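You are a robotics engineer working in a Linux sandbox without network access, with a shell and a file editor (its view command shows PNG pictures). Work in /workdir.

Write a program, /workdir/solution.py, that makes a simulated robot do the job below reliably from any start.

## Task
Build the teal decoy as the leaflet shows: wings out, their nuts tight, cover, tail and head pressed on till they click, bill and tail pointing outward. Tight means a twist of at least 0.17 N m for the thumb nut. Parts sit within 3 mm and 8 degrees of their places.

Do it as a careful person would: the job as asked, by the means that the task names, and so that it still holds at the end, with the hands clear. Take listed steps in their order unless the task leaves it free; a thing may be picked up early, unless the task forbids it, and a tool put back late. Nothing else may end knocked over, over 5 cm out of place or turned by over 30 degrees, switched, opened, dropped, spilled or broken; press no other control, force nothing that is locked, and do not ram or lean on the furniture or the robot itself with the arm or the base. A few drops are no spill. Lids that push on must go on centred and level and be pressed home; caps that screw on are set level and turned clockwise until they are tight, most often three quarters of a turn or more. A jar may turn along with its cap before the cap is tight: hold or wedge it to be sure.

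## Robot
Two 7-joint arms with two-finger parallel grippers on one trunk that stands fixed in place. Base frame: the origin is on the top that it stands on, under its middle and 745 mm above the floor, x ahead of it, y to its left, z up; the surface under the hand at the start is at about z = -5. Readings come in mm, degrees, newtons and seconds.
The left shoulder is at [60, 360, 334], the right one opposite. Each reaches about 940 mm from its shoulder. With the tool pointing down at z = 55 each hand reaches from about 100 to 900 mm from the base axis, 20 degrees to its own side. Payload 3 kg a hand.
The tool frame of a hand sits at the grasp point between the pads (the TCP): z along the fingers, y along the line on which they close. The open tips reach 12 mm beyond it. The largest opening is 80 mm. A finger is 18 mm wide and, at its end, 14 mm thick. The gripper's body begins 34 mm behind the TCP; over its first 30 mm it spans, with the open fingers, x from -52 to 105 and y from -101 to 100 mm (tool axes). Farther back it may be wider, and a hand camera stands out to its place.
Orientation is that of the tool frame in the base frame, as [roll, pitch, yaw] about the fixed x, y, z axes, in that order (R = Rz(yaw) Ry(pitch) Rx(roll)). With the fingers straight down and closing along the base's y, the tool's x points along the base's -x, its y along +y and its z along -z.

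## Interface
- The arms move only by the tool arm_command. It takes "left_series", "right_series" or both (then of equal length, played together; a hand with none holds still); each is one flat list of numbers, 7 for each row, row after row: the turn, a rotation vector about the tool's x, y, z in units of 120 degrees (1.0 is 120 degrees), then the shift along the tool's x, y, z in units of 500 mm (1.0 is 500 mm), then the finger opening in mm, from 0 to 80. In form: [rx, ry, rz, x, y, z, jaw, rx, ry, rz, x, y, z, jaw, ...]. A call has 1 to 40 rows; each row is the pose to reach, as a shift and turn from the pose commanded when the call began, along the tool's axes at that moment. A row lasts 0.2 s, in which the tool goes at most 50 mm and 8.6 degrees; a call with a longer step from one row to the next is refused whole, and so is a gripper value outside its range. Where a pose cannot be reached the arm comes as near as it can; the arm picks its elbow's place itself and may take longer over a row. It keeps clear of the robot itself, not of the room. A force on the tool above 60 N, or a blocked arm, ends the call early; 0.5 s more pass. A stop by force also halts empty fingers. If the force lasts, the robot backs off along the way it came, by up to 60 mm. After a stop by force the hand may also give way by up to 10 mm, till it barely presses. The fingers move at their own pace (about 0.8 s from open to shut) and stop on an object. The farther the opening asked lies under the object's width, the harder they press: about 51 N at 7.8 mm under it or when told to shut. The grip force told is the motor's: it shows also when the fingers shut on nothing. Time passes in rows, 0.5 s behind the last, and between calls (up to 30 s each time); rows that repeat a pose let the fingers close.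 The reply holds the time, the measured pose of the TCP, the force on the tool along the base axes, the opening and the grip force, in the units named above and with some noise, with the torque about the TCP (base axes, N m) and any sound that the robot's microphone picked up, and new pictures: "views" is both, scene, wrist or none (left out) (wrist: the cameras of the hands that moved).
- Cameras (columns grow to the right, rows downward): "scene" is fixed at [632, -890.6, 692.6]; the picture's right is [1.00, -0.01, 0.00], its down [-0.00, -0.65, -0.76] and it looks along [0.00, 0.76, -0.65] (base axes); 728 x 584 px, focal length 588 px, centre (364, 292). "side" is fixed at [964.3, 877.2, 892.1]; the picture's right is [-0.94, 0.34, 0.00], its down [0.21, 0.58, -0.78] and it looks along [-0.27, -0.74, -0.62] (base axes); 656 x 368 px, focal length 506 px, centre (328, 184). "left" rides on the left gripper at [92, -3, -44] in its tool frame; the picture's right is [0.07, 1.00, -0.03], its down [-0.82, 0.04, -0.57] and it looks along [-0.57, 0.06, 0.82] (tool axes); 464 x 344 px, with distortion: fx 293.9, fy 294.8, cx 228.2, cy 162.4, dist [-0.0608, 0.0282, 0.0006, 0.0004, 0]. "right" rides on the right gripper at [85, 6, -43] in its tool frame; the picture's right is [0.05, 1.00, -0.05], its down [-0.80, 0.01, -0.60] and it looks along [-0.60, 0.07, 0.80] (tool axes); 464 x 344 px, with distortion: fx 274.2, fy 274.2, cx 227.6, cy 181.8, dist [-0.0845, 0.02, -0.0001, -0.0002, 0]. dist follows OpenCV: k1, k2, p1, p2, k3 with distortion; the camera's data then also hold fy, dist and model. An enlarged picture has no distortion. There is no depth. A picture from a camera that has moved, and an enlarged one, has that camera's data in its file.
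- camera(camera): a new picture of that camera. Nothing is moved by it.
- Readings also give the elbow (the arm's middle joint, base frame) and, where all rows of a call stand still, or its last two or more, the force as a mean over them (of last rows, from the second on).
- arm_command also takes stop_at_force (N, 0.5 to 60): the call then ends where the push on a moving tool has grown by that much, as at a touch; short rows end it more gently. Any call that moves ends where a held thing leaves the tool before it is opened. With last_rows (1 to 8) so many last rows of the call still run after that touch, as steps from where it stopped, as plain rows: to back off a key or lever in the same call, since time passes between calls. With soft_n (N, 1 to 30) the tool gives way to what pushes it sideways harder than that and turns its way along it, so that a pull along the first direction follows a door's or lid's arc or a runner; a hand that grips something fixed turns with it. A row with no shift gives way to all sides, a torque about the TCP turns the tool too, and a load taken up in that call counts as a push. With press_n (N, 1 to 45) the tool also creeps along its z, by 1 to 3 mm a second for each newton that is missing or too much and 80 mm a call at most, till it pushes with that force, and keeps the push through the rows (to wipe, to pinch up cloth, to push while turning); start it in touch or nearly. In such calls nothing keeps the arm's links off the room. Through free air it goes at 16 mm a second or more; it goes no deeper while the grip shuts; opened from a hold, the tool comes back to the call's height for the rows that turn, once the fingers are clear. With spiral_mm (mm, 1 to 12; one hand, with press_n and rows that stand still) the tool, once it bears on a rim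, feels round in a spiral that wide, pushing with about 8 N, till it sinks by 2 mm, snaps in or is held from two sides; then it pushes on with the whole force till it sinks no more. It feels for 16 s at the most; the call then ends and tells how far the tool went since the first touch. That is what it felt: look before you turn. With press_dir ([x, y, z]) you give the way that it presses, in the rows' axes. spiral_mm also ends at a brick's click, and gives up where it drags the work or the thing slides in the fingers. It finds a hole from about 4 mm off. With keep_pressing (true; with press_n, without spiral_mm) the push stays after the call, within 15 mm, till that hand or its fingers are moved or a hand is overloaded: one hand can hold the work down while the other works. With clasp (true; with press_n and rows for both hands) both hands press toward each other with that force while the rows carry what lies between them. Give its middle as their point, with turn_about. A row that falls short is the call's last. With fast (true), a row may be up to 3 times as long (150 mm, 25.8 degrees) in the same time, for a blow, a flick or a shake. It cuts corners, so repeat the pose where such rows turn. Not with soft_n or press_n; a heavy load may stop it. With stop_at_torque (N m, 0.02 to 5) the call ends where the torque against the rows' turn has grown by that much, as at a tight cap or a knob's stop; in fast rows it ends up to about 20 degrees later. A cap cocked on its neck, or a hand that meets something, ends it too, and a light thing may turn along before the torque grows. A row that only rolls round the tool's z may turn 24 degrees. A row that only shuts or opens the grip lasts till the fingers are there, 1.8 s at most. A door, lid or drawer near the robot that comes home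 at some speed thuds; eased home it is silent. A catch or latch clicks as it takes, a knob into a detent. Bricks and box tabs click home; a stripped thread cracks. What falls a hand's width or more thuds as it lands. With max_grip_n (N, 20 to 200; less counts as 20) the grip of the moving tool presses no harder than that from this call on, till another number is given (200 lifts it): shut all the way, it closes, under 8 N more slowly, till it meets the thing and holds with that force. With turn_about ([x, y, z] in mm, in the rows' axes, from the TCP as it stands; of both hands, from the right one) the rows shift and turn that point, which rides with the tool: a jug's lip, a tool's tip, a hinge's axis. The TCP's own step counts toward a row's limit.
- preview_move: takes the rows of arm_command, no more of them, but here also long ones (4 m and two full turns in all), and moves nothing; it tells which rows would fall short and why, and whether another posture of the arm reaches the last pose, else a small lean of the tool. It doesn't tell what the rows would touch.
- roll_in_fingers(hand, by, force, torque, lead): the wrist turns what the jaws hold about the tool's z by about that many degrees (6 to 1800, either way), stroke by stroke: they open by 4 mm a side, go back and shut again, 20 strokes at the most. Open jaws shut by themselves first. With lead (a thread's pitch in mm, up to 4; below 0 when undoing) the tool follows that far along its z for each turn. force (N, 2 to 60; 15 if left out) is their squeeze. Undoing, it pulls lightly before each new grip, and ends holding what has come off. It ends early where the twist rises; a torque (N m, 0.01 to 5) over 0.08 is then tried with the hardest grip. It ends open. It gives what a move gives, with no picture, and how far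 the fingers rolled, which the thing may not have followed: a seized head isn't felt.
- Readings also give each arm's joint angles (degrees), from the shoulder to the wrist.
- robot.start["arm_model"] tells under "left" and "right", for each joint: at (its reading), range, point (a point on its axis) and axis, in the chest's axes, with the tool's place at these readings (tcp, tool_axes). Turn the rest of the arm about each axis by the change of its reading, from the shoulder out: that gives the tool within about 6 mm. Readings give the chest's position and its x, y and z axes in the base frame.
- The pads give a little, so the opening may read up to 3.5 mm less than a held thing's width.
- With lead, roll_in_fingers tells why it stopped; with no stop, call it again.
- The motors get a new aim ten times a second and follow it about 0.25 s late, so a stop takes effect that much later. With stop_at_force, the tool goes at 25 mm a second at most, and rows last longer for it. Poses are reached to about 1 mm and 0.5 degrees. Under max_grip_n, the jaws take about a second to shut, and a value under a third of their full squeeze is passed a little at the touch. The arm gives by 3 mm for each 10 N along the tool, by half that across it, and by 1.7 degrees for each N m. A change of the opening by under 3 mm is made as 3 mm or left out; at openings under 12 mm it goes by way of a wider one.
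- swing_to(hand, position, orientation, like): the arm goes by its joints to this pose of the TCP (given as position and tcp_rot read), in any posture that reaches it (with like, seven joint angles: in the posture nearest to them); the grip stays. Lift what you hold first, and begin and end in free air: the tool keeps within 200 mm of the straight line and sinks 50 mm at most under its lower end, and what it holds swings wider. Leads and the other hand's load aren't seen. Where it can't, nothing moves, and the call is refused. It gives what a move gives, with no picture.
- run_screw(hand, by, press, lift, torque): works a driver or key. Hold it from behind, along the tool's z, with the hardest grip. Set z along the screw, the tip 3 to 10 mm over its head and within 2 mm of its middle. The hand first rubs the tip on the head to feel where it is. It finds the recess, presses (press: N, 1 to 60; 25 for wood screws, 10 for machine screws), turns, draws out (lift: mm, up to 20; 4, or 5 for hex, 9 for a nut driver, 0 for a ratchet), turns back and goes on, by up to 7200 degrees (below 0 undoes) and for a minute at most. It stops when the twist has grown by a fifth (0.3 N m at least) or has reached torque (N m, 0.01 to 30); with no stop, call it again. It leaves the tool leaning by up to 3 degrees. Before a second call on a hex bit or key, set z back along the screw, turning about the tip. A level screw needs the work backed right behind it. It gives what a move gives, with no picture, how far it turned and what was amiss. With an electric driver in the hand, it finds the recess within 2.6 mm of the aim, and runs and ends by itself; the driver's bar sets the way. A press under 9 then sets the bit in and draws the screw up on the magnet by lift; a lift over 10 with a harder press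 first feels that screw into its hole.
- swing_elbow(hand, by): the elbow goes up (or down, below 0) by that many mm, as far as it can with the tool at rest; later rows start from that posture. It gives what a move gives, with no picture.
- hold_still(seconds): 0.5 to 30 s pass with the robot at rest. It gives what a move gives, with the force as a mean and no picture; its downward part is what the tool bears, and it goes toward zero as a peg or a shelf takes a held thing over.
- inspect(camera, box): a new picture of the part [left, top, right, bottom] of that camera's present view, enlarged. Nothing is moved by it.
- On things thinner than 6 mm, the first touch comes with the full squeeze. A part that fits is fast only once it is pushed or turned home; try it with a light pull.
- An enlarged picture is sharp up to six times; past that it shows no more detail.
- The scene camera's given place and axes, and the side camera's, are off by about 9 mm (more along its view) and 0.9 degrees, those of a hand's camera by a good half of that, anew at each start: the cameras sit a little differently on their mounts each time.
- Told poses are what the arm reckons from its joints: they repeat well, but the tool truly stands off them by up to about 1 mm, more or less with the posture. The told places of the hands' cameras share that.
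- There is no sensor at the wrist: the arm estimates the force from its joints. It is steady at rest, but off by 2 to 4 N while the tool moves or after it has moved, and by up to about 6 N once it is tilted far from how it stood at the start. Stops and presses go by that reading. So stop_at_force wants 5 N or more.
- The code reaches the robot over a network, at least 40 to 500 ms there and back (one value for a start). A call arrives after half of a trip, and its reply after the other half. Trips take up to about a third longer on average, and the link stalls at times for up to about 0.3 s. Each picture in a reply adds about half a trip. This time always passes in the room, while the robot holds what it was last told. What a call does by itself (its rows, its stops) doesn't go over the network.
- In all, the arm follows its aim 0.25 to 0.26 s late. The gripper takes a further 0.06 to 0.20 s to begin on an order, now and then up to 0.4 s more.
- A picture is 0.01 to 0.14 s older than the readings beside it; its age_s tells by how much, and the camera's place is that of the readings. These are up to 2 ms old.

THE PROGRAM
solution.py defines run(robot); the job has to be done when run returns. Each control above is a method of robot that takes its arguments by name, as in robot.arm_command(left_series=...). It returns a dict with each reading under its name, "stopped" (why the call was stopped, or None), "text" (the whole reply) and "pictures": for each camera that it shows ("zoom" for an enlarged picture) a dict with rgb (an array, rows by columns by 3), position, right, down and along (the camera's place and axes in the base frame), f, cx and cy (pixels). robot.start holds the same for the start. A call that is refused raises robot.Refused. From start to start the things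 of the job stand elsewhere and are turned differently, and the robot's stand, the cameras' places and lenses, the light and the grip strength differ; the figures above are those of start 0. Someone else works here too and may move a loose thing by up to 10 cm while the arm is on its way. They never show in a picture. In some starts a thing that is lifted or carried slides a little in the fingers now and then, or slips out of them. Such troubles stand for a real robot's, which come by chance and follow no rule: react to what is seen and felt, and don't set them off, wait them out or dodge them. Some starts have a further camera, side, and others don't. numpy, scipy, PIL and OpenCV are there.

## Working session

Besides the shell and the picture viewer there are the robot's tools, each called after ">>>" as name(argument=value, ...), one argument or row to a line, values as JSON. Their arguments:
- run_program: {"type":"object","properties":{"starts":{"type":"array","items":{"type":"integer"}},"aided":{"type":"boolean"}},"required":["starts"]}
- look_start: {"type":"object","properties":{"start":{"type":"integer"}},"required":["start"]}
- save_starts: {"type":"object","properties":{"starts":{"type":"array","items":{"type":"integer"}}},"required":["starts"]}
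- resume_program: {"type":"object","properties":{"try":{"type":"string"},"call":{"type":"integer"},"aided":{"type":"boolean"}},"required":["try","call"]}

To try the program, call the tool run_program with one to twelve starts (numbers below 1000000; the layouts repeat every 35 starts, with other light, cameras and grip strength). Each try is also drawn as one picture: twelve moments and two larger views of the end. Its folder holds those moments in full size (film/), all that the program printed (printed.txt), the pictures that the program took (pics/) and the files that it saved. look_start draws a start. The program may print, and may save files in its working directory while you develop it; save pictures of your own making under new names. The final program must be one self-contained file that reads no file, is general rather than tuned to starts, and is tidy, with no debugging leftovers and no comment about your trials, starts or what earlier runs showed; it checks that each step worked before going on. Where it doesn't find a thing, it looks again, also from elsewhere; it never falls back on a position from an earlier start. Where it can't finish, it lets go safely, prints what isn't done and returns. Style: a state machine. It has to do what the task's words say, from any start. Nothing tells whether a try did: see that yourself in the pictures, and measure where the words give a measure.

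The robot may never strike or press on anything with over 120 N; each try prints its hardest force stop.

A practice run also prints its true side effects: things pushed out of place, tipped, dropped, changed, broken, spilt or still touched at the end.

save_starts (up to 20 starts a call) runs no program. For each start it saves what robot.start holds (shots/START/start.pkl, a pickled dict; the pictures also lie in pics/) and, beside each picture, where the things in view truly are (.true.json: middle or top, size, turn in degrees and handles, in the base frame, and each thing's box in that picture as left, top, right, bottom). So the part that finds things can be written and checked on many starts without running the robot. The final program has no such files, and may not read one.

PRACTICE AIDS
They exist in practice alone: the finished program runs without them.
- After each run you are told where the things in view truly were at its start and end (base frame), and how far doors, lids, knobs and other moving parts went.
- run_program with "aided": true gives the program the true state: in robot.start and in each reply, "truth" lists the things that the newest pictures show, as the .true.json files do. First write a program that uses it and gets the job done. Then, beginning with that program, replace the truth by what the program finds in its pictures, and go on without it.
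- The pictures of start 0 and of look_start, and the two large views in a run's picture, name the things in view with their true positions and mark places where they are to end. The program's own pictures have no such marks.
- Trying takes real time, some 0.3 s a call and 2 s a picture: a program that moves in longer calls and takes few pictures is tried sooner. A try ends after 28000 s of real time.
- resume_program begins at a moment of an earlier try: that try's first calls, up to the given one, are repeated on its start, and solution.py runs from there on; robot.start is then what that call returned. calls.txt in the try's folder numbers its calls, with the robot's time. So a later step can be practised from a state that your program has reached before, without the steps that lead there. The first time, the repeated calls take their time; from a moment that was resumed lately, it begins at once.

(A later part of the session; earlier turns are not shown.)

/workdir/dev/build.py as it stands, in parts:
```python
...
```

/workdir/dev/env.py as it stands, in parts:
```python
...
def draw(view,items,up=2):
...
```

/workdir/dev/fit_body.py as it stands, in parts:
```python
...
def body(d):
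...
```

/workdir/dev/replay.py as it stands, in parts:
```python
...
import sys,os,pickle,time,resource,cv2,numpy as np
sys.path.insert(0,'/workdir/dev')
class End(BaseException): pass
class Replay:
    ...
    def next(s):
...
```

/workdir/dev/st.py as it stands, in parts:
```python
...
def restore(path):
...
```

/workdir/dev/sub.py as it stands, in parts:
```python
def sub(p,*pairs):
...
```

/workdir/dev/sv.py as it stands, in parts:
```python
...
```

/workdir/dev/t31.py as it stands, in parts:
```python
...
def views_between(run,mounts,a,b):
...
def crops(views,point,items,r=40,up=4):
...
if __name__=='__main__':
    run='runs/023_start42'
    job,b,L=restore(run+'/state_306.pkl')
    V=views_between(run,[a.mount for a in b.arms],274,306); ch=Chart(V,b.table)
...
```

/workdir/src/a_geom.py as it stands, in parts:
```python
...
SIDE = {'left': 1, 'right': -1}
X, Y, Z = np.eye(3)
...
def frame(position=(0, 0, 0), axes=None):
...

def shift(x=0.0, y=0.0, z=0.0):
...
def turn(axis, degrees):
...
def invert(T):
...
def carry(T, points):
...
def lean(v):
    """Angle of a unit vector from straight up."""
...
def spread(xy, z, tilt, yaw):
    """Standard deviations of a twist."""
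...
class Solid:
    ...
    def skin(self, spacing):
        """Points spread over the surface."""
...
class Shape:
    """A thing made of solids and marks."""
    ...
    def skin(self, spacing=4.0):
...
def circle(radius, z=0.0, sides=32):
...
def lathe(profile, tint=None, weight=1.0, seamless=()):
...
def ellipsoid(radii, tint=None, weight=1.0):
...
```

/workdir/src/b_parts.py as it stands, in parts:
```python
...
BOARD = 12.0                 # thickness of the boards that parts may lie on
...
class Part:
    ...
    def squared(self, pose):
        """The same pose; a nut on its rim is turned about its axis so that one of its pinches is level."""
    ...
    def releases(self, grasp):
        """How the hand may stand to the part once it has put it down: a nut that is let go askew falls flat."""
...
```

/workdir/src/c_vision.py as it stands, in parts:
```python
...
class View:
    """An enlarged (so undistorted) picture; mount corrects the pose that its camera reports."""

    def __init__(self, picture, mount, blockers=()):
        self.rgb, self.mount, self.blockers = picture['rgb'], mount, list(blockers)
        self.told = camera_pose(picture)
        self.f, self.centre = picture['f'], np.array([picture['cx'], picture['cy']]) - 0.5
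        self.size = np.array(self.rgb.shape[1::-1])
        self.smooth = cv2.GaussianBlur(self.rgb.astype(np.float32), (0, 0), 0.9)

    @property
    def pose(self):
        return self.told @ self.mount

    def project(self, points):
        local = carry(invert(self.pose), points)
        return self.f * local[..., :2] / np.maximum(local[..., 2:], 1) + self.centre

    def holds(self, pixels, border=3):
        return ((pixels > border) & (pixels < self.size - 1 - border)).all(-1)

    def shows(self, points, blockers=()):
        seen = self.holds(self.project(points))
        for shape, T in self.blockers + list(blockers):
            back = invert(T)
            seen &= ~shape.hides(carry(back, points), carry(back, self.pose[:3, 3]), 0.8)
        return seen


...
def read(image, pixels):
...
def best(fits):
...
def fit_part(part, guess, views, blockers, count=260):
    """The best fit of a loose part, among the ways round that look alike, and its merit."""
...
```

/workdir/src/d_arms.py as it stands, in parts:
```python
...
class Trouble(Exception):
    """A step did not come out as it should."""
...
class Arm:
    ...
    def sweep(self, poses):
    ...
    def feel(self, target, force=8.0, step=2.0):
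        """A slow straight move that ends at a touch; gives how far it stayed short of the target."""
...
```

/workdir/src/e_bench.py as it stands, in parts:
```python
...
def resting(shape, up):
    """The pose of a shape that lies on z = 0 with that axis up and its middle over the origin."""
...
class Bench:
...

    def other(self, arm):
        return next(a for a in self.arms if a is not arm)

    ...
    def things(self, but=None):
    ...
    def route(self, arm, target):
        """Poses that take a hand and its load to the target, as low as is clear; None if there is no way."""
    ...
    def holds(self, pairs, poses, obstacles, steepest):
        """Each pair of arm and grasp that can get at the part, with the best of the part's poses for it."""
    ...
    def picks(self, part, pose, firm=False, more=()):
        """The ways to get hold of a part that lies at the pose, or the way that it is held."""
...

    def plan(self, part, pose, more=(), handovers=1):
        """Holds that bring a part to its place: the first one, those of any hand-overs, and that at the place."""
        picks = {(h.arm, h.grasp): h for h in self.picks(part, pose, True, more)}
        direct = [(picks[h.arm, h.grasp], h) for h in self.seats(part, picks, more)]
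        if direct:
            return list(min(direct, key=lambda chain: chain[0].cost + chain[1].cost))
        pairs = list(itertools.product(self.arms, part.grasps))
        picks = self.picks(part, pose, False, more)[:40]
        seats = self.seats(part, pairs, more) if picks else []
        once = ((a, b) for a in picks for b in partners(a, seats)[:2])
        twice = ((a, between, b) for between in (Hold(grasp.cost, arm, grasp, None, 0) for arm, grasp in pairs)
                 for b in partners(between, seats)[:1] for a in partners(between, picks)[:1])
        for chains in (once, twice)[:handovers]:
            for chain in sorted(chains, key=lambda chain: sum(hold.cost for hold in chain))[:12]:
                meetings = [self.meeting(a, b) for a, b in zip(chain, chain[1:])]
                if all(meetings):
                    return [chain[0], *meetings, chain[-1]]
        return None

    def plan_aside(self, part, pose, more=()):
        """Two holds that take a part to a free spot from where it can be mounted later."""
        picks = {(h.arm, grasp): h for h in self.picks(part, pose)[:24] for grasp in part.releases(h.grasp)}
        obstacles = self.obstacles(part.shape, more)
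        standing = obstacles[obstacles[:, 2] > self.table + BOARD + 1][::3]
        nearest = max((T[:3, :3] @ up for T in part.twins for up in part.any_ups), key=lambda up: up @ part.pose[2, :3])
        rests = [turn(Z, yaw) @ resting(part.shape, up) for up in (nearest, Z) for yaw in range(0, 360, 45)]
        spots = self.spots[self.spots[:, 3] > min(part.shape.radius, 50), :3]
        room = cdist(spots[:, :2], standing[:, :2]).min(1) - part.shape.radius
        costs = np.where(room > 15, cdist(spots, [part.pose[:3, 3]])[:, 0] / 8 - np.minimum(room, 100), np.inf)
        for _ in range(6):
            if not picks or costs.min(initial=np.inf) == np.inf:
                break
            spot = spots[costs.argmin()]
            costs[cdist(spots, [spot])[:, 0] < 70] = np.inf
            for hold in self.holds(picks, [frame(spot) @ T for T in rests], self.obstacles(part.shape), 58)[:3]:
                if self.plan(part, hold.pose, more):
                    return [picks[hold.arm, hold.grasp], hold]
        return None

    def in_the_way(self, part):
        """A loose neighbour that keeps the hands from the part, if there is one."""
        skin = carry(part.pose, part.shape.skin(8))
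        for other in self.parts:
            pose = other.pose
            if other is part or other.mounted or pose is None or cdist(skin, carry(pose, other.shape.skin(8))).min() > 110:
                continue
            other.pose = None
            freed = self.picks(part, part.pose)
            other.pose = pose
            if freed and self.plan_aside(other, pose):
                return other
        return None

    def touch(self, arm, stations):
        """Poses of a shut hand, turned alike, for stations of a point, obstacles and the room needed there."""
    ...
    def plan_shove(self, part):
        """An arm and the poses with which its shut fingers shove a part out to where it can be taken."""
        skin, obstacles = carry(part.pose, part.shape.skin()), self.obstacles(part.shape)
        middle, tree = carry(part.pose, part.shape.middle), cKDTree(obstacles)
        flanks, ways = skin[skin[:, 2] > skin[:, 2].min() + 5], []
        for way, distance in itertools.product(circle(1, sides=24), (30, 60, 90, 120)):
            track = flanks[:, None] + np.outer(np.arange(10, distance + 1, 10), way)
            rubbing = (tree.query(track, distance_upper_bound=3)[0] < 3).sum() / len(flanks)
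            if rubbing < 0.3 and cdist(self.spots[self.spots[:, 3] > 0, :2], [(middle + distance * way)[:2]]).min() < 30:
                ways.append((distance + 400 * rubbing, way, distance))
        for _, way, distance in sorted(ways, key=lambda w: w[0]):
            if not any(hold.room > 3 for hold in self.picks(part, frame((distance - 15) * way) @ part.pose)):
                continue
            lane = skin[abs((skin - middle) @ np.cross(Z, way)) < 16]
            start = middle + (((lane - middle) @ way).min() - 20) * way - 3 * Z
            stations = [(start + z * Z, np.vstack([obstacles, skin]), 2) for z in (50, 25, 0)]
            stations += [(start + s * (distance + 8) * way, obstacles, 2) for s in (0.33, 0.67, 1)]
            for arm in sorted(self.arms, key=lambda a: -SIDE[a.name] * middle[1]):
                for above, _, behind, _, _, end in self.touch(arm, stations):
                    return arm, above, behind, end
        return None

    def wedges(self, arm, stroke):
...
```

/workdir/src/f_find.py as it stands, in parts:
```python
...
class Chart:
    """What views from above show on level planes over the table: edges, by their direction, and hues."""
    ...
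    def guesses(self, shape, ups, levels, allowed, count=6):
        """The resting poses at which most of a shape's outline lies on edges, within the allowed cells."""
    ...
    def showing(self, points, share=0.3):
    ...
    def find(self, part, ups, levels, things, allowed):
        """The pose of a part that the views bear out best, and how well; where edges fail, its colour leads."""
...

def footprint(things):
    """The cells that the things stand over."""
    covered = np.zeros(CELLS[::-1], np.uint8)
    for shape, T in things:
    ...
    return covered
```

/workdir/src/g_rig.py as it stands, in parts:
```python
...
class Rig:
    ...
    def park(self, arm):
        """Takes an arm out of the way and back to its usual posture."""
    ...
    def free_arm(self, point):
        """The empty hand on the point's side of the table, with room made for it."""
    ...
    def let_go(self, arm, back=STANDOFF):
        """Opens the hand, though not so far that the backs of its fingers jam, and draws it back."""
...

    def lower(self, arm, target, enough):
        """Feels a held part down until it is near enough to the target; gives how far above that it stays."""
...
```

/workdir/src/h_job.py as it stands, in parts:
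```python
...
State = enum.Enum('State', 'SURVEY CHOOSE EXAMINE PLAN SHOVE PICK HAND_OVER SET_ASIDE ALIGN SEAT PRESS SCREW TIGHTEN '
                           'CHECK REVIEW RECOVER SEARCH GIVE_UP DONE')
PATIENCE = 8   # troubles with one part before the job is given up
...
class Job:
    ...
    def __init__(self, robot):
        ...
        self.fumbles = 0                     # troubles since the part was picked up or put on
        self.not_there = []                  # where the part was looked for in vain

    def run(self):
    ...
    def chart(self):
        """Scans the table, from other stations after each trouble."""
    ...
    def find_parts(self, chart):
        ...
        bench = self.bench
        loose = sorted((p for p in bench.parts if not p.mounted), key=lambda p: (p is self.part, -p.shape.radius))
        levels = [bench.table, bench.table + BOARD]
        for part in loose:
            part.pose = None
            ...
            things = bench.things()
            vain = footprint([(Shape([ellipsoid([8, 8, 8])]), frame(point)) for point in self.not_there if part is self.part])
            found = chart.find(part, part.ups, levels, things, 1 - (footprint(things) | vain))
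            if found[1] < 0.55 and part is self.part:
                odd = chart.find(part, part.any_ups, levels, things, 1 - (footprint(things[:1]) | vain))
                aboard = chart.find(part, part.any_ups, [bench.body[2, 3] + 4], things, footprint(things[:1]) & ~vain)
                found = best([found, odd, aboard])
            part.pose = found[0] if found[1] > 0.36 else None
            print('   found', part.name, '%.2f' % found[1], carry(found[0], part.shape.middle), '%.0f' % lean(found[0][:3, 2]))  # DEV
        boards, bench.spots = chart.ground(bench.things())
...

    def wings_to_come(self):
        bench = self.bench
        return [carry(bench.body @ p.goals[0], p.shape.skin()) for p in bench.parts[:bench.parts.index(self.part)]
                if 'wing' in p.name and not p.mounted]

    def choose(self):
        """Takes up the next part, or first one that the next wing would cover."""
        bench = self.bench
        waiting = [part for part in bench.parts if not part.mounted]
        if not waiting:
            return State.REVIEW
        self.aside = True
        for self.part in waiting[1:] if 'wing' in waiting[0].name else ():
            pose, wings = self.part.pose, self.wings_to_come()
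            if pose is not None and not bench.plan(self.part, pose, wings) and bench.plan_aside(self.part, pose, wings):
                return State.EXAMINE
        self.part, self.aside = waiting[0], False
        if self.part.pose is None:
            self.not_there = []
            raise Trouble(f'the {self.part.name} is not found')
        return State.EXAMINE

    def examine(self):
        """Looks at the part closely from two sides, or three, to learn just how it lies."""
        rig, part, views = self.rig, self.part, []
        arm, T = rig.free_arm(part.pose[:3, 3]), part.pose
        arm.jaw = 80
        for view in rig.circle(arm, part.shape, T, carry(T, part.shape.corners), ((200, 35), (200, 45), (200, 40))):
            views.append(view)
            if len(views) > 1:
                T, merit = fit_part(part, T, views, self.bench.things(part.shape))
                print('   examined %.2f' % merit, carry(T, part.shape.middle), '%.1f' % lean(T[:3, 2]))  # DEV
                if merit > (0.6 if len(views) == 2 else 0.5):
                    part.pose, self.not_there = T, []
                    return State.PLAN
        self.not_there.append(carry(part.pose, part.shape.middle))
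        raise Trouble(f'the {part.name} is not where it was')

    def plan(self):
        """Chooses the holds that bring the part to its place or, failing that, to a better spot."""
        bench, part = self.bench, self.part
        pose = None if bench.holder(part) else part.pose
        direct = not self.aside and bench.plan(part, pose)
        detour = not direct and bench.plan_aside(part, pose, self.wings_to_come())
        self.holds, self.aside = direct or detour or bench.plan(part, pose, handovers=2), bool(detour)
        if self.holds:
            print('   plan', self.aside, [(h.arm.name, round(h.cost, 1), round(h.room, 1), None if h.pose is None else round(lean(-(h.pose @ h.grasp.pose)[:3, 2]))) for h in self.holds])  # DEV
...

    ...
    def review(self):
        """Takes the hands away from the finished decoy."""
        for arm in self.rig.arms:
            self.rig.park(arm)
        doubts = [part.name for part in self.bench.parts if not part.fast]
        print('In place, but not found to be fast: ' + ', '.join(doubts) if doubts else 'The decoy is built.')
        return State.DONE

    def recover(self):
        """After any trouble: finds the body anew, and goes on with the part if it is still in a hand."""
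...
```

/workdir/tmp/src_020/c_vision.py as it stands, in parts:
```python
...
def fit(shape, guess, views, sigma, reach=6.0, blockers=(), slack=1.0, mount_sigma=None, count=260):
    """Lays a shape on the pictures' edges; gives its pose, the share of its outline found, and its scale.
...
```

View /workdir/tmp/v.png

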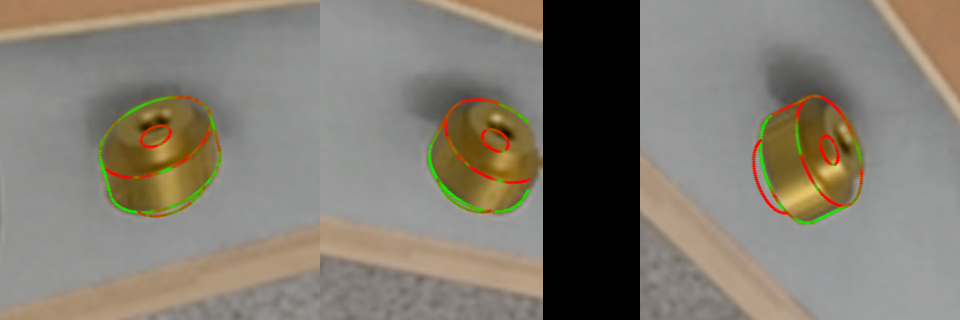

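```bash
cd /workdir && cat > dev/t32.py <<'EOF'
from t31 import *
run='runs/023_start42'
job,b,L=restore(run+'/state_306.pkl'); M=[a.mount for a in b.arms]
V=views_between(run,M,274,306); ch=Chart(V,b.table)
p=b.parts[7]; p.pose=None; th=b.things(); lv=[b.table,b.table+BOARD]
T,m=ch.find(p,p.ups,lv,th,1-footprint(th))
T2,m2,_=fit(p.shape,shift(-3)@T@p.twins[1],ch.showing(carry(T,p.shape.corners)),spread(2,2,3,3),3,th); print(m2,carry(T2,p.shape.middle),lean(T2[:3,2]))
A=crops(V,carry(T2,p.shape.middle),[(p.shape,T2)])
job,b,L=restore(run+'/state_189.pkl'); p=b.parts[7]
V=views_between(run,M,189,195); T,m=fit_part(p,p.pose,V,b.things(p.shape)); print(m)
B=np.hstack([cv2.resize(draw(v,[(p.shape,T)],1),(480,400)) for v in V[:2]])
cv2.imwrite('tmp/v.png',np.vstack([A[:,:960],B]))
EOF
python3 dev/t32.py
```

```text
0.411430855824934 [ 739.47 -297.08    6.56] 89.42765657525482
0.6679379671477198
```

View /workdir/tmp/v.png

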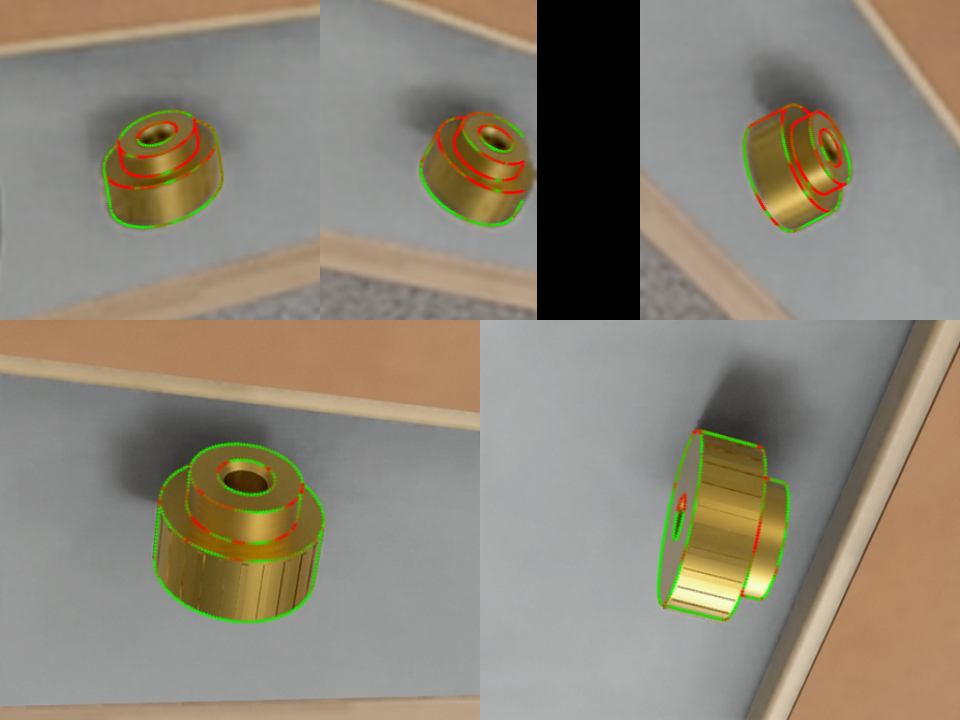

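```bash
cd /workdir && cat dev/sub.py dev/t23.py; cat > dev/t33.py <<'EOF'
from t31 import *
import re
for run in ['runs/023_start42','runs/022_start12','runs/023_start48']:
    O=open(run+'/out.txt').read()
    for c,name,a,e in re.findall(r'CHOOSE[^#]*#(\d+) t=\d+\nEXAMINE ([a-z ]+?)  #(\d+) t=\d+\n(?:.*examined.*\n)+PLAN[^#]*#(\d+)',O):
        job,b,L=restore(run+f'/state_{c}.pkl'); p=next(q for q in b.parts if q.name==name)
        V=views_between(run,[x.mount for x in b.arms],int(a),int(e)); th=b.things(p.shape)
        T,m=fit_part(p,p.pose,V,th); t=time.time()
        near=footprint([(Shape([ellipsoid([25]*3)]),frame(carry(p.pose,p.shape.middle)))])
        G=Chart(V,b.table).guesses(p.shape,p.any_ups,[b.table,b.table+BOARD],near,12)
        F=[fit_part(p,g,V,th) for g in G]; T2,m2=best(F)
        print(run[5:],name,'%.2f %.2f'%(m,m2),np.linalg.norm(carry(T,p.shape.middle)-carry(T2,p.shape.middle)).round(1),np.array([f[1] for f in F]),'%.0fs'%(time.time()-t),flush=True)
EOF
python3 dev/t33.py
```

```text
def sub(p,*pairs):
    s=open(p).read()
    for a,b in zip(pairs[::2],pairs[1::2]):
        assert s.count(a)==1,(p,a,s.count(a)); s=s.replace(a,b)
    open(p,'w').write(s)
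from st import *
job,b,L=restore('runs/020_start7/state_65.pkl'); S=pickle.load(open('tmp/stable.pkl','rb')); del L
rng=np.random.default_rng(1)
for i,p in enumerate(b.parts):
    if 'left' in p.name or (len(sys.argv)>1 and p.name.split()[-1] not in sys.argv): continue
    for j,q in enumerate(b.parts): q.pose,q.mounted=(b.body@q.goals[0],True) if j<i else (None,False)
    ups=[]
    for u,w,h in S[p.name][:6]:
        if all(u@v<0.97 for v in ups) and not (i<4 and min(u[:2])<-0.5) and not ('nut' in p.name and len(ups)>2): ups.append(u)
    for u in ups:
        out=''; t=time.time()
        for xy in ((450,330),(600,-280),(730,300)):
            for yaw in np.arange(3)*120+rng.uniform(0,120):
                p.pose=p.squared(shift(*xy,b.table+BOARD)@turn(Z,yaw)@resting(p.shape,u))
                H=b.plan(p,p.pose)
                out+=str(len(H)-2) if H else 'a' if b.plan_aside(p,p.pose) else '2' if b.plan(p,p.pose,handovers=2) else 'X' if b.picks(p,p.pose) else 'N'
            out+=' '
        print(p.name,u,out,'%.0fs'%(time.time()-t),flush=True)
023_start42 battery 0.75 0.75 0.0 [0.75 0.75 0.24 0.24 0.24 0.75 0.21 0.18 0.24 0.23 0.19 0.23] 6s
023_start42 motor 0.66 0.67 0.0 [0.66 0.67 0.67 0.25 0.24 0.67 0.2  0.67 0.24 0.66 0.26 0.25] 7s
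023_start42 receiver 0.80 0.80 0.0 [0.8  0.26 0.18 0.25 0.24 0.22 0.2  0.17 0.19 0.8  0.21 0.2 ] 7s
023_start42 cover 0.63 0.63 0.0 [0.63 0.63 0.47 0.63 0.63 0.63 0.44 0.63 0.63 0.63 0.63 0.63] 3s
023_start42 left wing 0.77 0.77 0.0 [0.77 0.39 0.77 0.77 0.77 0.77 0.36 0.77 0.77 0.77 0.77 0.19] 2s
023_start42 left nut 0.67 0.67 0.1 [0.36 0.23 0.24 0.22 0.17 0.2  0.67 0.31 0.2  0.21 0.25 0.21] 3s
023_start42 right wing 0.78 0.78 0.0 [0.78 0.39 0.78 0.39 0.78 0.39 0.78 0.78 0.78 0.78 0.78 0.78] 2s
022_start12 battery 0.82 0.82 0.0 [0.82 0.82 0.82 0.2  0.21 0.29 0.24 0.19 0.19 0.27 0.29 0.31] 7s
022_start12 motor 0.77 0.77 0.0 [0.77 0.77 0.77 0.24 0.77 0.22 0.19 0.24 0.19 0.24 0.27 0.77] 7s
022_start12 receiver 0.79 0.79 0.0 [0.79 0.23 0.33 0.27 0.22 0.33 0.24 0.26 0.35 0.21 0.43 0.33] 7s
022_start12 cover 0.84 0.84 0.0 [0.84 0.84 0.84 0.84 0.84 0.84 0.84 0.84 0.84 0.84 0.84 0.84] 3s
022_start12 left wing 0.73 0.74 0.0 [0.73 0.73 0.73 0.74 0.74 0.74 0.73 0.38 0.74 0.74 0.38 0.73] 2s
022_start12 left nut 0.68 0.67 0.0 [0.3  0.27 0.37 0.38 0.2  0.29 0.31 0.67 0.26 0.25 0.2  0.19] 3s
022_start12 right wing 0.75 0.75 0.0 [0.75 0.75 0.75 0.25 0.75 0.75 0.37 0.75 0.75 0.75 0.75 0.37] 2s
022_start12 left wing 0.73 0.73 0.0 [0.73 0.73 0.73 0.73 0.73 0.34 0.73 0.73 0.34 0.73 0.31 0.73] 2s
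022_start12 right nut 0.77 0.78 0.0 [0.78 0.77 0.29 0.24 0.17 0.25 0.32 0.21 0.31 0.27 0.25 0.28] 3s
022_start12 left nut 0.81 0.81 0.0 [0.81 0.37 0.34 0.81 0.29 0.4  0.81 0.26 0.27 0.21 0.23 0.21] 3s
022_start12 tail 0.73 0.73 0.0 [0.73 0.43 0.73 0.39 0.44 0.42 0.41 0.73 0.39 0.39 0.41 0.34] 2s
022_start12 head 0.70 0.70 0.0 [0.7  0.22 0.14 0.7  0.13 0.23 0.12 0.11 0.12 0.13 0.18 0.23] 2s
023_start48 battery 0.77 0.77 0.0 [0.77 0.25 0.27 0.77 0.25 0.25 0.77 0.25 0.22 0.25 0.24 0.25] 6s
023_start48 battery 0.78 0.78 0.0 [0.78 0.78 0.78 0.27 0.23 0.26 0.26 0.78 0.27 0.26 0.19 0.28] 6s
023_start48 motor 0.74 0.74 0.0 [0.74 0.74 0.74 0.74 0.74 0.74 0.21 0.24 0.23 0.19 0.28 0.28] 6s
023_start48 receiver 0.84 0.84 0.0 [0.84 0.27 0.27 0.22 0.33 0.84 0.33 0.33 0.25 0.28 0.25 0.14] 7s
023_start48 cover 0.83 0.83 0.0 [0.83 0.83 0.83 0.83 0.83 0.83 0.83 0.83 0.83 0.83 0.83 0.83] 3s
023_start48 right wing 0.76 0.76 0.0 [0.76 0.76 0.76 0.76 0.76 0.76 0.76 0.37 0.76 0.76 0.76 0.76] 2s
023_start48 left wing 0.75 0.75 0.0 [0.75 0.75 0.75 0.75 0.75 0.31 0.75 0.75 0.4  0.35 0.75 0.27] 2s
023_start48 right nut 0.70 0.69 0.0 [0.69 0.31 0.69 0.24 0.14 0.23 0.31 0.38 0.17 0.25 0.15 0.26] 3s
023_start48 left nut 0.79 0.79 0.0 [0.79 0.79 0.79 0.23 0.33 0.3  0.28 0.28 0.18 0.16 0.25 0.24] 4s
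023_start48 left nut 0.79 0.79 0.0 [0.79 0.28 0.79 0.19 0.31 0.27 0.17 0.26 0.3  0.28 0.23 0.17] 3s
023_start48 tail 0.74 0.74 0.0 [0.74 0.44 0.45 0.44 0.45 0.46 0.47 0.47 0.74 0.46 0.42 0.42] 2s
023_start48 head 0.70 0.71 0.0 [0.7  0.71 0.71 0.71 0.7  0.7  0.71 0.22 0.22 0.43 0.41 0.7 ] 2s
```

```bash
cd /workdir && cat > /tmp/e1.py <<'EOF'
import sys; sys.path.insert(0,'/workdir/dev')
from sub import sub
sub('src/f_find.py',
'''def footprint(things):''','''def around(points, radius):
    """The cells within the radius of any of the points."""
    return footprint([(Shape([lathe([(radius, 0), (radius, 1)])]), frame(point)) for point in points])


def footprint(things):''')
sub('src/h_job.py',
'''            vain = footprint([(Shape([ellipsoid([8, 8, 8])]), frame(point)) for point in self.not_there if part is self.part])
            found = chart.find(part, part.ups, levels, things, 1 - (footprint(things) | vain))
            if found[1] < 0.55 and part is self.part:
                odd = chart.find(part, part.any_ups, levels, things, 1 - (footprint(things[:1]) | vain))
                aboard = chart.find(part, part.any_ups, [bench.body[2, 3] + 4], things, footprint(things[:1]) & ~vain)
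                found = best([found, odd, aboard])
            part.pose = found[0] if found[1] > 0.36 else None
''','''            vain = around(self.not_there[part], 20)
            found = chart.find(part, part.ups, bench.levels, things, 1 - (footprint(things) | vain))
            if found[1] < 0.55 and part is self.part:
                odd = chart.find(part, part.any_ups, bench.levels, things, 1 - (footprint(things[:1]) | vain))
                T, merit = chart.find(part, part.any_ups, [bench.body[2, 3] + 4], things, footprint(things[:1]) & ~vain)
                found = best([found, odd, (T, 0.8 * merit)])
            part.pose = found[0] if found[1] > 0.27 else None
''',
'''        levels = [bench.table, bench.table + BOARD]
''','',
'''        self.not_there = []                  # where the part was looked for in vain
''','''        self.not_there = collections.defaultdict(list)   # where each part was looked for in vain
''',
'''        self.aside = True
        for self.part in waiting[1:] if 'wing' in waiting[0].name else ():
            pose, wings = self.part.pose, self.wings_to_come()
            if pose is not None and not bench.plan(self.part, pose, wings) and bench.plan_aside(self.part, pose, wings):
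                return State.EXAMINE
        self.part, self.aside = waiting[0], False
        if self.part.pose is None:
            self.not_there = []
            raise Trouble(f'the {self.part.name} is not found')
        return State.EXAMINE
''','''        later = [part for part in waiting[1:] if 'wing' in waiting[0].name and self.troubles[part] < PATIENCE / 2]
        self.part = next(filter(bench.threatened, later), waiting[0])
        self.aside = False
        if self.part.pose is None:
            self.not_there.clear()
            raise Trouble(f'the {self.part.name} is not found')
        return State.EXAMINE
''',
'''    def wings_to_come(self):
        bench = self.bench
        return [carry(bench.body @ p.goals[0], p.shape.skin()) for p in bench.parts[:bench.parts.index(self.part)]
                if 'wing' in p.name and not p.mounted]

''','',
'''        """Looks at the part closely from two sides, or three, to learn just how it lies."""
        rig, part, views = self.rig, self.part, []
        arm, T = rig.free_arm(part.pose[:3, 3]), part.pose
        arm.jaw = 80
        for view in rig.circle(arm, part.shape, T, carry(T, part.shape.corners), ((200, 35), (200, 45), (200, 40))):
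            views.append(view)
            if len(views) > 1:
                T, merit = fit_part(part, T, views, self.bench.things(part.shape))
                print('   examined %.2f' % merit, carry(T, part.shape.middle), '%.1f' % lean(T[:3, 2]))  # DEV
                if merit > (0.6 if len(views) == 2 else 0.5):
                    part.pose, self.not_there = T, []
                    return State.PLAN
        self.not_there.append(carry(part.pose, part.shape.middle))
        raise Trouble(f'the {part.name} is not where it was')
''','''        """Looks at the part closely from two sides, or three, to learn just how it lies."""
        rig, bench, part = self.rig, self.bench, self.part
        middle, things = carry(part.pose, part.shape.middle), bench.things(part.shape)
        arm = rig.free_arm(middle)
        arm.jaw = 80
        looks = rig.circle(arm, part.shape, part.pose, carry(part.pose, part.shape.corners),
                           ((200, 35), (200, 45), (200, 25)))
        views = [next(looks), next(looks)]
        T, merit = fit_part(part, part.pose, views, things)
        if merit < 0.6:
            print('   doubtful %.2f' % merit, carry(T, part.shape.middle), '%.1f' % lean(T[:3, 2]))  # DEV
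            views.append(next(looks))
            guesses = Chart(views, bench.table).guesses(part.shape, part.any_ups, bench.levels, around([middle], 25), 20)
            T, merit = best(fit_part(part, guess, views, things) for guess in [T, *guesses])
        print('   examined %.2f' % merit, carry(T, part.shape.middle), '%.1f' % lean(T[:3, 2]))  # DEV
        if merit < 0.5:
            self.not_there[part].append(middle)
            raise Trouble(f'the {part.name} is not where it was')
        part.pose, self.not_there[part] = T, []
        return State.PLAN
''',
'''        direct = not self.aside and bench.plan(part, pose)
        detour = not direct and bench.plan_aside(part, pose, self.wings_to_come())
        self.holds, self.aside = direct or detour or bench.plan(part, pose, handovers=2), bool(detour)
''','''        due = part is bench.waiting()[0]
        direct = due and not self.aside and bench.plan(part, pose)
        detour = not direct and bench.plan_aside(part, pose)
        self.holds, self.aside = direct or detour or due and bench.plan(part, pose, handovers=2), bool(detour)
''',
'''        waiting = [part for part in bench.parts if not part.mounted]
''','''        waiting = bench.waiting()
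''',
'''sorted((p for p in bench.parts if not p.mounted), key''','''sorted(bench.waiting(), key''',
)
sub('src/e_bench.py',
'''    def other(self, arm):''','''    @property
    def levels(self):
        return self.table, self.table + BOARD

    def waiting(self):
        return [part for part in self.parts if not part.mounted]

    def other(self, arm):''',
'''    def plan(self, part, pose, more=(), handovers=1):
        """Holds that bring a part to its place: the first one, those of any hand-overs, and that at the place."""
''','''    def plan(self, part, pose, handovers=1):
        """Holds that bring a part to its place in its turn: the first one, those of any hand-overs, and the last."""
        more = [carry(self.body @ p.goals[0], p.shape.skin()) for p in self.parts[:self.parts.index(part)]
                if 'wing' in p.name and not p.mounted]
''',
'''    def plan_aside(self, part, pose, more=()):''','''    def plan_aside(self, part, pose):''',
'''        obstacles = self.obstacles(part.shape, more)
        standing =''','''        wings = [carry(self.body @ p.goals[0], p.shape.skin()) for p in self.parts[:self.parts.index(part)]]
        obstacles = self.obstacles(part.shape, wings)
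        standing =''',
'''                if self.plan(part, hold.pose, more):''','''                if self.plan(part, hold.pose):''',
'''    def in_the_way(self, part):''','''    def threatened(self, part):
        """Whether a part lies where it could not be mounted from in its turn, and can be moved now."""
        return (part.pose is not None and not self.plan(part, part.pose, handovers=2)
                and (self.plan_aside(part, part.pose) or self.plan_shove(part)))

    def in_the_way(self, part):''',
'''            if not any(hold.room > 3 for hold in self.picks(part, frame((distance - 15) * way) @ part.pose)):
                continue
''','''            shoved = frame((distance - 15) * way) @ part.pose
            if not any(hold.room > 3 for hold in self.picks(part, shoved)):
                continue
''',
'''            for arm in sorted(self.arms, key=lambda a: -SIDE[a.name] * middle[1]):
                for above, _, behind, _, _, end in self.touch(arm, stations):
                    return arm, above, behind, end
        return None
''','''            arms = sorted(self.arms, key=lambda a: -SIDE[a.name] * middle[1])
            shove = next(((arm, T[0], T[2], T[-1]) for arm in arms for T in self.touch(arm, stations)), None)
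            if shove and (self.plan(part, shoved, handovers=2) or self.plan_aside(part, shoved)):
                return shove
        return None
''')
EOF
python3 /tmp/e1.py; cat > dev/t34.py <<'EOF'
from st import *
job,b,L=restore('runs/020_start7/state_65.pkl'); del L
rng=np.random.default_rng(1); p=b.parts[6]
for j,q in enumerate(b.parts): q.pose,q.mounted=(b.body@q.goals[0],True) if j<6 else (None,False)
for xy in ((450,330),(600,-280),(730,300),(740,-330),(380,-400)):
    out=''; t=time.time()
    for yaw in range(0,360,30):
        p.pose=p.squared(shift(*xy,b.table+BOARD)@turn(Z,yaw)@resting(p.shape,X))
        H=b.plan_aside(p,p.pose)
        out+=' %2d/%2d'%tuple(lean(-(h.pose@h.grasp.pose)[:3,2]) for h in H) if H else ' X(%d)'%len(b.picks(p,p.pose))
    print(xy,out,'%.0fs'%(time.time()-t),flush=True)
EOF
python3 dev/t34.py
```

```text
(450, 330)  14/45 14/45 45/14 45/14 45/14 45/14 45/14 45/14 45/14 45/14 45/14 45/14 8s
(600, -280)  14/45 45/14 45/14 45/14 45/14 X(4) X(10) X(12) X(13) X(14) X(10) 45/14 11s
(730, 300)  14/45 45/14 45/14 45/14 X(16) X(13) 14/45 14/45 45/14 45/14 45/14 45/14 7s
(740, -330)  14/45 45/14 45/14 45/14 45/14 14/45 14/45 X(12) X(15) 45/14 45/14 45/14 8s
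(380, -400)  X(18) 14/45 45/14 45/14 45/14 45/14 45/14 45/14 45/14 45/14 45/14 X(12) 7s
```

```bash
cd /workdir && cat > /tmp/e2.py <<'EOF'
import sys,re; sys.path.insert(0,'/workdir/dev')
from sub import sub
s=open('src/e_bench.py').read()
a=s.index('    def plan_aside('); e=s.index('    def threatened(')
s=s[:a]+'''    def free_spots(self, part):
        """Up to six spots where a part could wait for its turn, the near and roomy ones first."""
        earlier = [carry(self.body @ p.goals[0], p.shape.skin()) for p in self.parts[:self.parts.index(part)]]
        obstacles = self.obstacles(part.shape, earlier)
        standing = obstacles[obstacles[:, 2] > self.table + BOARD + 1][::3]
        spots = self.spots[self.spots[:, 3] > min(part.shape.radius, 50), :3]
        room = cdist(spots[:, :2], standing[:, :2]).min(1) - part.shape.radius
        costs, chosen = np.linalg.norm(spots - part.pose[:3, 3], axis=1) / 8 - np.minimum(room, 100), []
        for k in np.argsort(costs):
            if room[k] > 15 and len(chosen) < 6 and all(np.linalg.norm(spots[k] - spot) > 70 for spot in chosen):
                chosen.append(spots[k])
        return chosen

    def plan_aside(self, part, pose):
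        """Two holds that take a part to a free spot from where it can be mounted later."""
        picks = {(h.arm, grasp): h for h in self.picks(part, pose)[:24] for grasp in part.releases(h.grasp)}
        nearest = max((T[:3, :3] @ up for T in part.twins for up in part.any_ups), key=lambda up: up @ part.pose[2, :3])
        for ups, spot in itertools.product([(nearest, Z), [part.twins[-1][:3, 2]]], self.free_spots(part)):
            rests = [frame(spot) @ turn(Z, yaw) @ resting(part.shape, up) for up in ups for yaw in range(0, 360, 45)]
            for hold in self.holds(picks, rests, self.obstacles(part.shape), 58)[:3]:
                if self.plan(part, hold.pose):
                    return [picks[hold.arm, hold.grasp], hold]
        return None

'''+s[e:]
open('src/e_bench.py','w').write(s)
sub('src/h_job.py','''        for arm in self.rig.arms:
            try:
                self.rig.park(arm)
                if arm.part:
                    arm.feel(shift(z=self.bench.table - arm.pose[2, 3]) @ arm.pose, 6, step=5)
                    self.rig.let_go(arm, 120)
            except''','''        for step, arm in itertools.product((self.rig.put_down, self.rig.park), self.rig.arms):
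            try:
                step(arm)
            except''')
sub('src/g_rig.py','''    def lower(self, arm, target, enough):''','''    def put_down(self, arm):
        """Sets down whatever a hand holds, as it is held: on a free spot if there is a way to one."""
        if arm.part:
            middle = carry(arm.pose @ invert(arm.grasp.pose), arm.part.shape.middle)
            targets = [frame(spot + 150 * Z - middle) @ arm.pose for spot in self.bench.free_spots(arm.part)]
            arm.sweep(next(filter(None, (self.bench.route(arm, T) for T in targets)), [arm.pose]))
            arm.feel(shift(z=self.bench.table - arm.pose[2, 3]) @ arm.pose, 6, step=5)
            self.let_go(arm)

    def lower(self, arm, target, enough):''')
EOF
python3 /tmp/e2.py; python3 dev/t34.py; cat dev/t14.py dev/t18.py
```

```text
(450, 330)  14/45 14/45 45/14 45/14 45/14 45/14 45/14 45/14 45/14 45/14 45/14 45/14 8s
(600, -280)  14/45 45/14 45/14 45/14 45/14 45/15 45/15 45/15 45/15 45/15 45/15 45/14 16s
(730, 300)  14/45 45/14 45/14 45/14 45/15 45/15 14/45 14/45 45/14 45/14 45/14 45/14 8s
(740, -330)  14/45 45/14 45/14 45/14 45/14 14/45 14/45 45/15 45/15 45/14 45/14 45/14 10s
(380, -400)  45/15 14/45 45/14 45/14 45/14 45/14 45/14 45/14 45/14 45/14 45/14 45/15 9s
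from sv import *
cal=pickle.load(open('tmp/cal2.pkl','rb')); F=pickle.load(open('tmp/found.pkl','rb')); GR=pickle.load(open('tmp/ground.pkl','rb'))
for run in [r for r in RUNS if len(sys.argv)<2 or r.split('start')[1] in sys.argv[1:]]:
    job=Job(Fake(int(run.split('start')[1]))); b=job.bench; B,k,_=cal[run]; b.body,b.hull,b.parts,b.table=B,b.hull.scaled(k),kit(k),B[2,3]-DECK*k
    b.fixtures=np.vstack([carry(shift(290),leaflet_shape(5).skin(10)),GR[run][0]]); b.spots=GR[run][1]; S=load(run,False)[0][2]
    for p in b.parts: p.pose=p.squared(F[run][p.name]); c=carry(p.pose,p.shape.middle); p.pose[:3,3]+=nearest(S,p.name,c)['centre']-c
    txt=[]; t0=time.time()
    for it in range(16):
        if job.choose() is State.REVIEW: break
        p=job.part; H=None if job.aside else b.plan(p,p.pose); aside=not H; H=H or b.plan_aside(p,p.pose,job.wings_to_come())
        if not H: txt.append(p.name+' FAIL'); p.pose,p.mounted=B@p.goals[0],True; continue
        d=' '.join('%s%d/%.0f'%(h.arm.name[0],lean(-(h.pose@h.grasp.pose)[:3,2]),h.room) for h in H)
        txt.append(p.name.split()[-1]+(' ASIDE ' if aside else ' ')+d); p.pose,p.mounted=H[-1].pose,not aside
    print(run[-7:],'%.0fs'%(time.time()-t0),'; '.join(txt))
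from st import *
job,b,L=restore('runs/019_start7/state_396.pkl'); p=b.parts[3]; t=time.time(); print(b.in_the_way(p),time.time()-t); s=b.plan_shove(p); print(time.time()-t,s and (s[0].name,s[2][:3,3],s[3][:3,3],lean(-s[2][:3,2])))
# bracing on all layouts
for st in range(35):
    job=Job(Fake(st)); b=job.bench; tb=[t for t in truth(st) if 'body' in t['name']][0]; b.table=tb['foot_top_z'][0]
    b.body=shift(*tb['centre'][:2],b.table+DECK)@turn(Z,tb['yaw']); b.parts=KIT=globals().get('KIT') or kit(1); b.fixtures=carry(shift(290),leaflet_shape(5).skin(10))
    for p in b.parts[:8]: p.pose,p.mounted=b.body@p.goals[0],True
    out=[]
    def put(a,T,w): R=a.readings; R[a.name+'_position']=T[:3,3]; R[a.name+'_tcp_rot']=Rotation.from_matrix(T[:3,:3]).as_euler('xyz',degrees=True); R[a.name+'_joint angles']=a.solve([T])[0][0]; R[a.name+'_width']=a.jaw=w
    for p in b.parts[6:8]:
        t=time.time(); h,W=b.plan_twist(p); a=h.arm; o=b.other(a); T=h.pose@h.grasp.pose; put(a,shift(z=30)@T,36); put(o,shift(470,SIDE[o.name]*540,300)@turn(Y,180),0)
        path=next(filter(None,(b.route(o,T@shift(z=-30)) for T in W)),None); out.append('%s %d %s %.0fs'%(a.name[0],len(W),'FAIL' if not path else '%d'%lean(-path[-1][:3,2]),time.time()-t))
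    print(st,out,end='; ')
```

```bash
cd /workdir && sed -i 's/H=None if job.aside else b.plan(p,p.pose)/H=p is b.waiting()[0] and b.plan(p,p.pose)/; s/,job.wings_to_come())/)/' dev/t14.py && timeout 560 python3 dev/t14.py 7 12 8 22 | cut -c1-420; python3 dev/build.py logwrap; cp -r src tmp/src_024
```

```text
start12 37s battery l0/27 l0/5; motor l1/22 l0/3; receiver l0/17 l0/5; cover l14/4 l14/3; nut ASIDE r44/2 r14/5; wing r5/4 r0/4; wing ASIDE r0/10 r0/9; wing l0/3 l0/4; nut r0/6 r0/5; nut r0/7 r0/5; tail l14/3 l14/6; head l0/36 l0/26
start22 10s battery l0/40 l0/3; motor ASIDE l1/8 l0/11; motor l14/9 r58/3 r0/3; receiver l0/27 l0/5; cover l0/5 l0/4; wing ASIDE r0/5 r0/3; head ASIDE l3/14 l4/15; wing r0/5 r0/4; wing r0/3 r0/4; nut r1/8 r0/6; nut r1/8 r0/7; tail r14/3 r15/2; head l43/2 r56/24 r14/24
_start7 19s battery l0/40 l0/2; motor l0/36 l0/2; receiver l1/21 r90/5 r0/5; cover r8/5 r0/4; wing r1/5 r0/3; wing ASIDE r2/12 r0/9; wing l0/3 l0/3; nut r2/7 r0/5; nut r1/2 l90/6 l0/6; tail r1/5 r0/4; head l11/13 r58/26 r0/26
_start8 12s battery l0/40 l0/5; motor l13/8 r44/3 r0/3; receiver l15/13 r83/5 r0/5; cover l2/6 l0/4; wing r0/5 r0/4; wing l3/8 l0/4; nut r1/6 r0/5; nut r0/7 r0/5; tail l0/7 l0/4; head ASIDE r18/4 r19/13; head r18/6 l44/26 l0/26
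2022 lines
```

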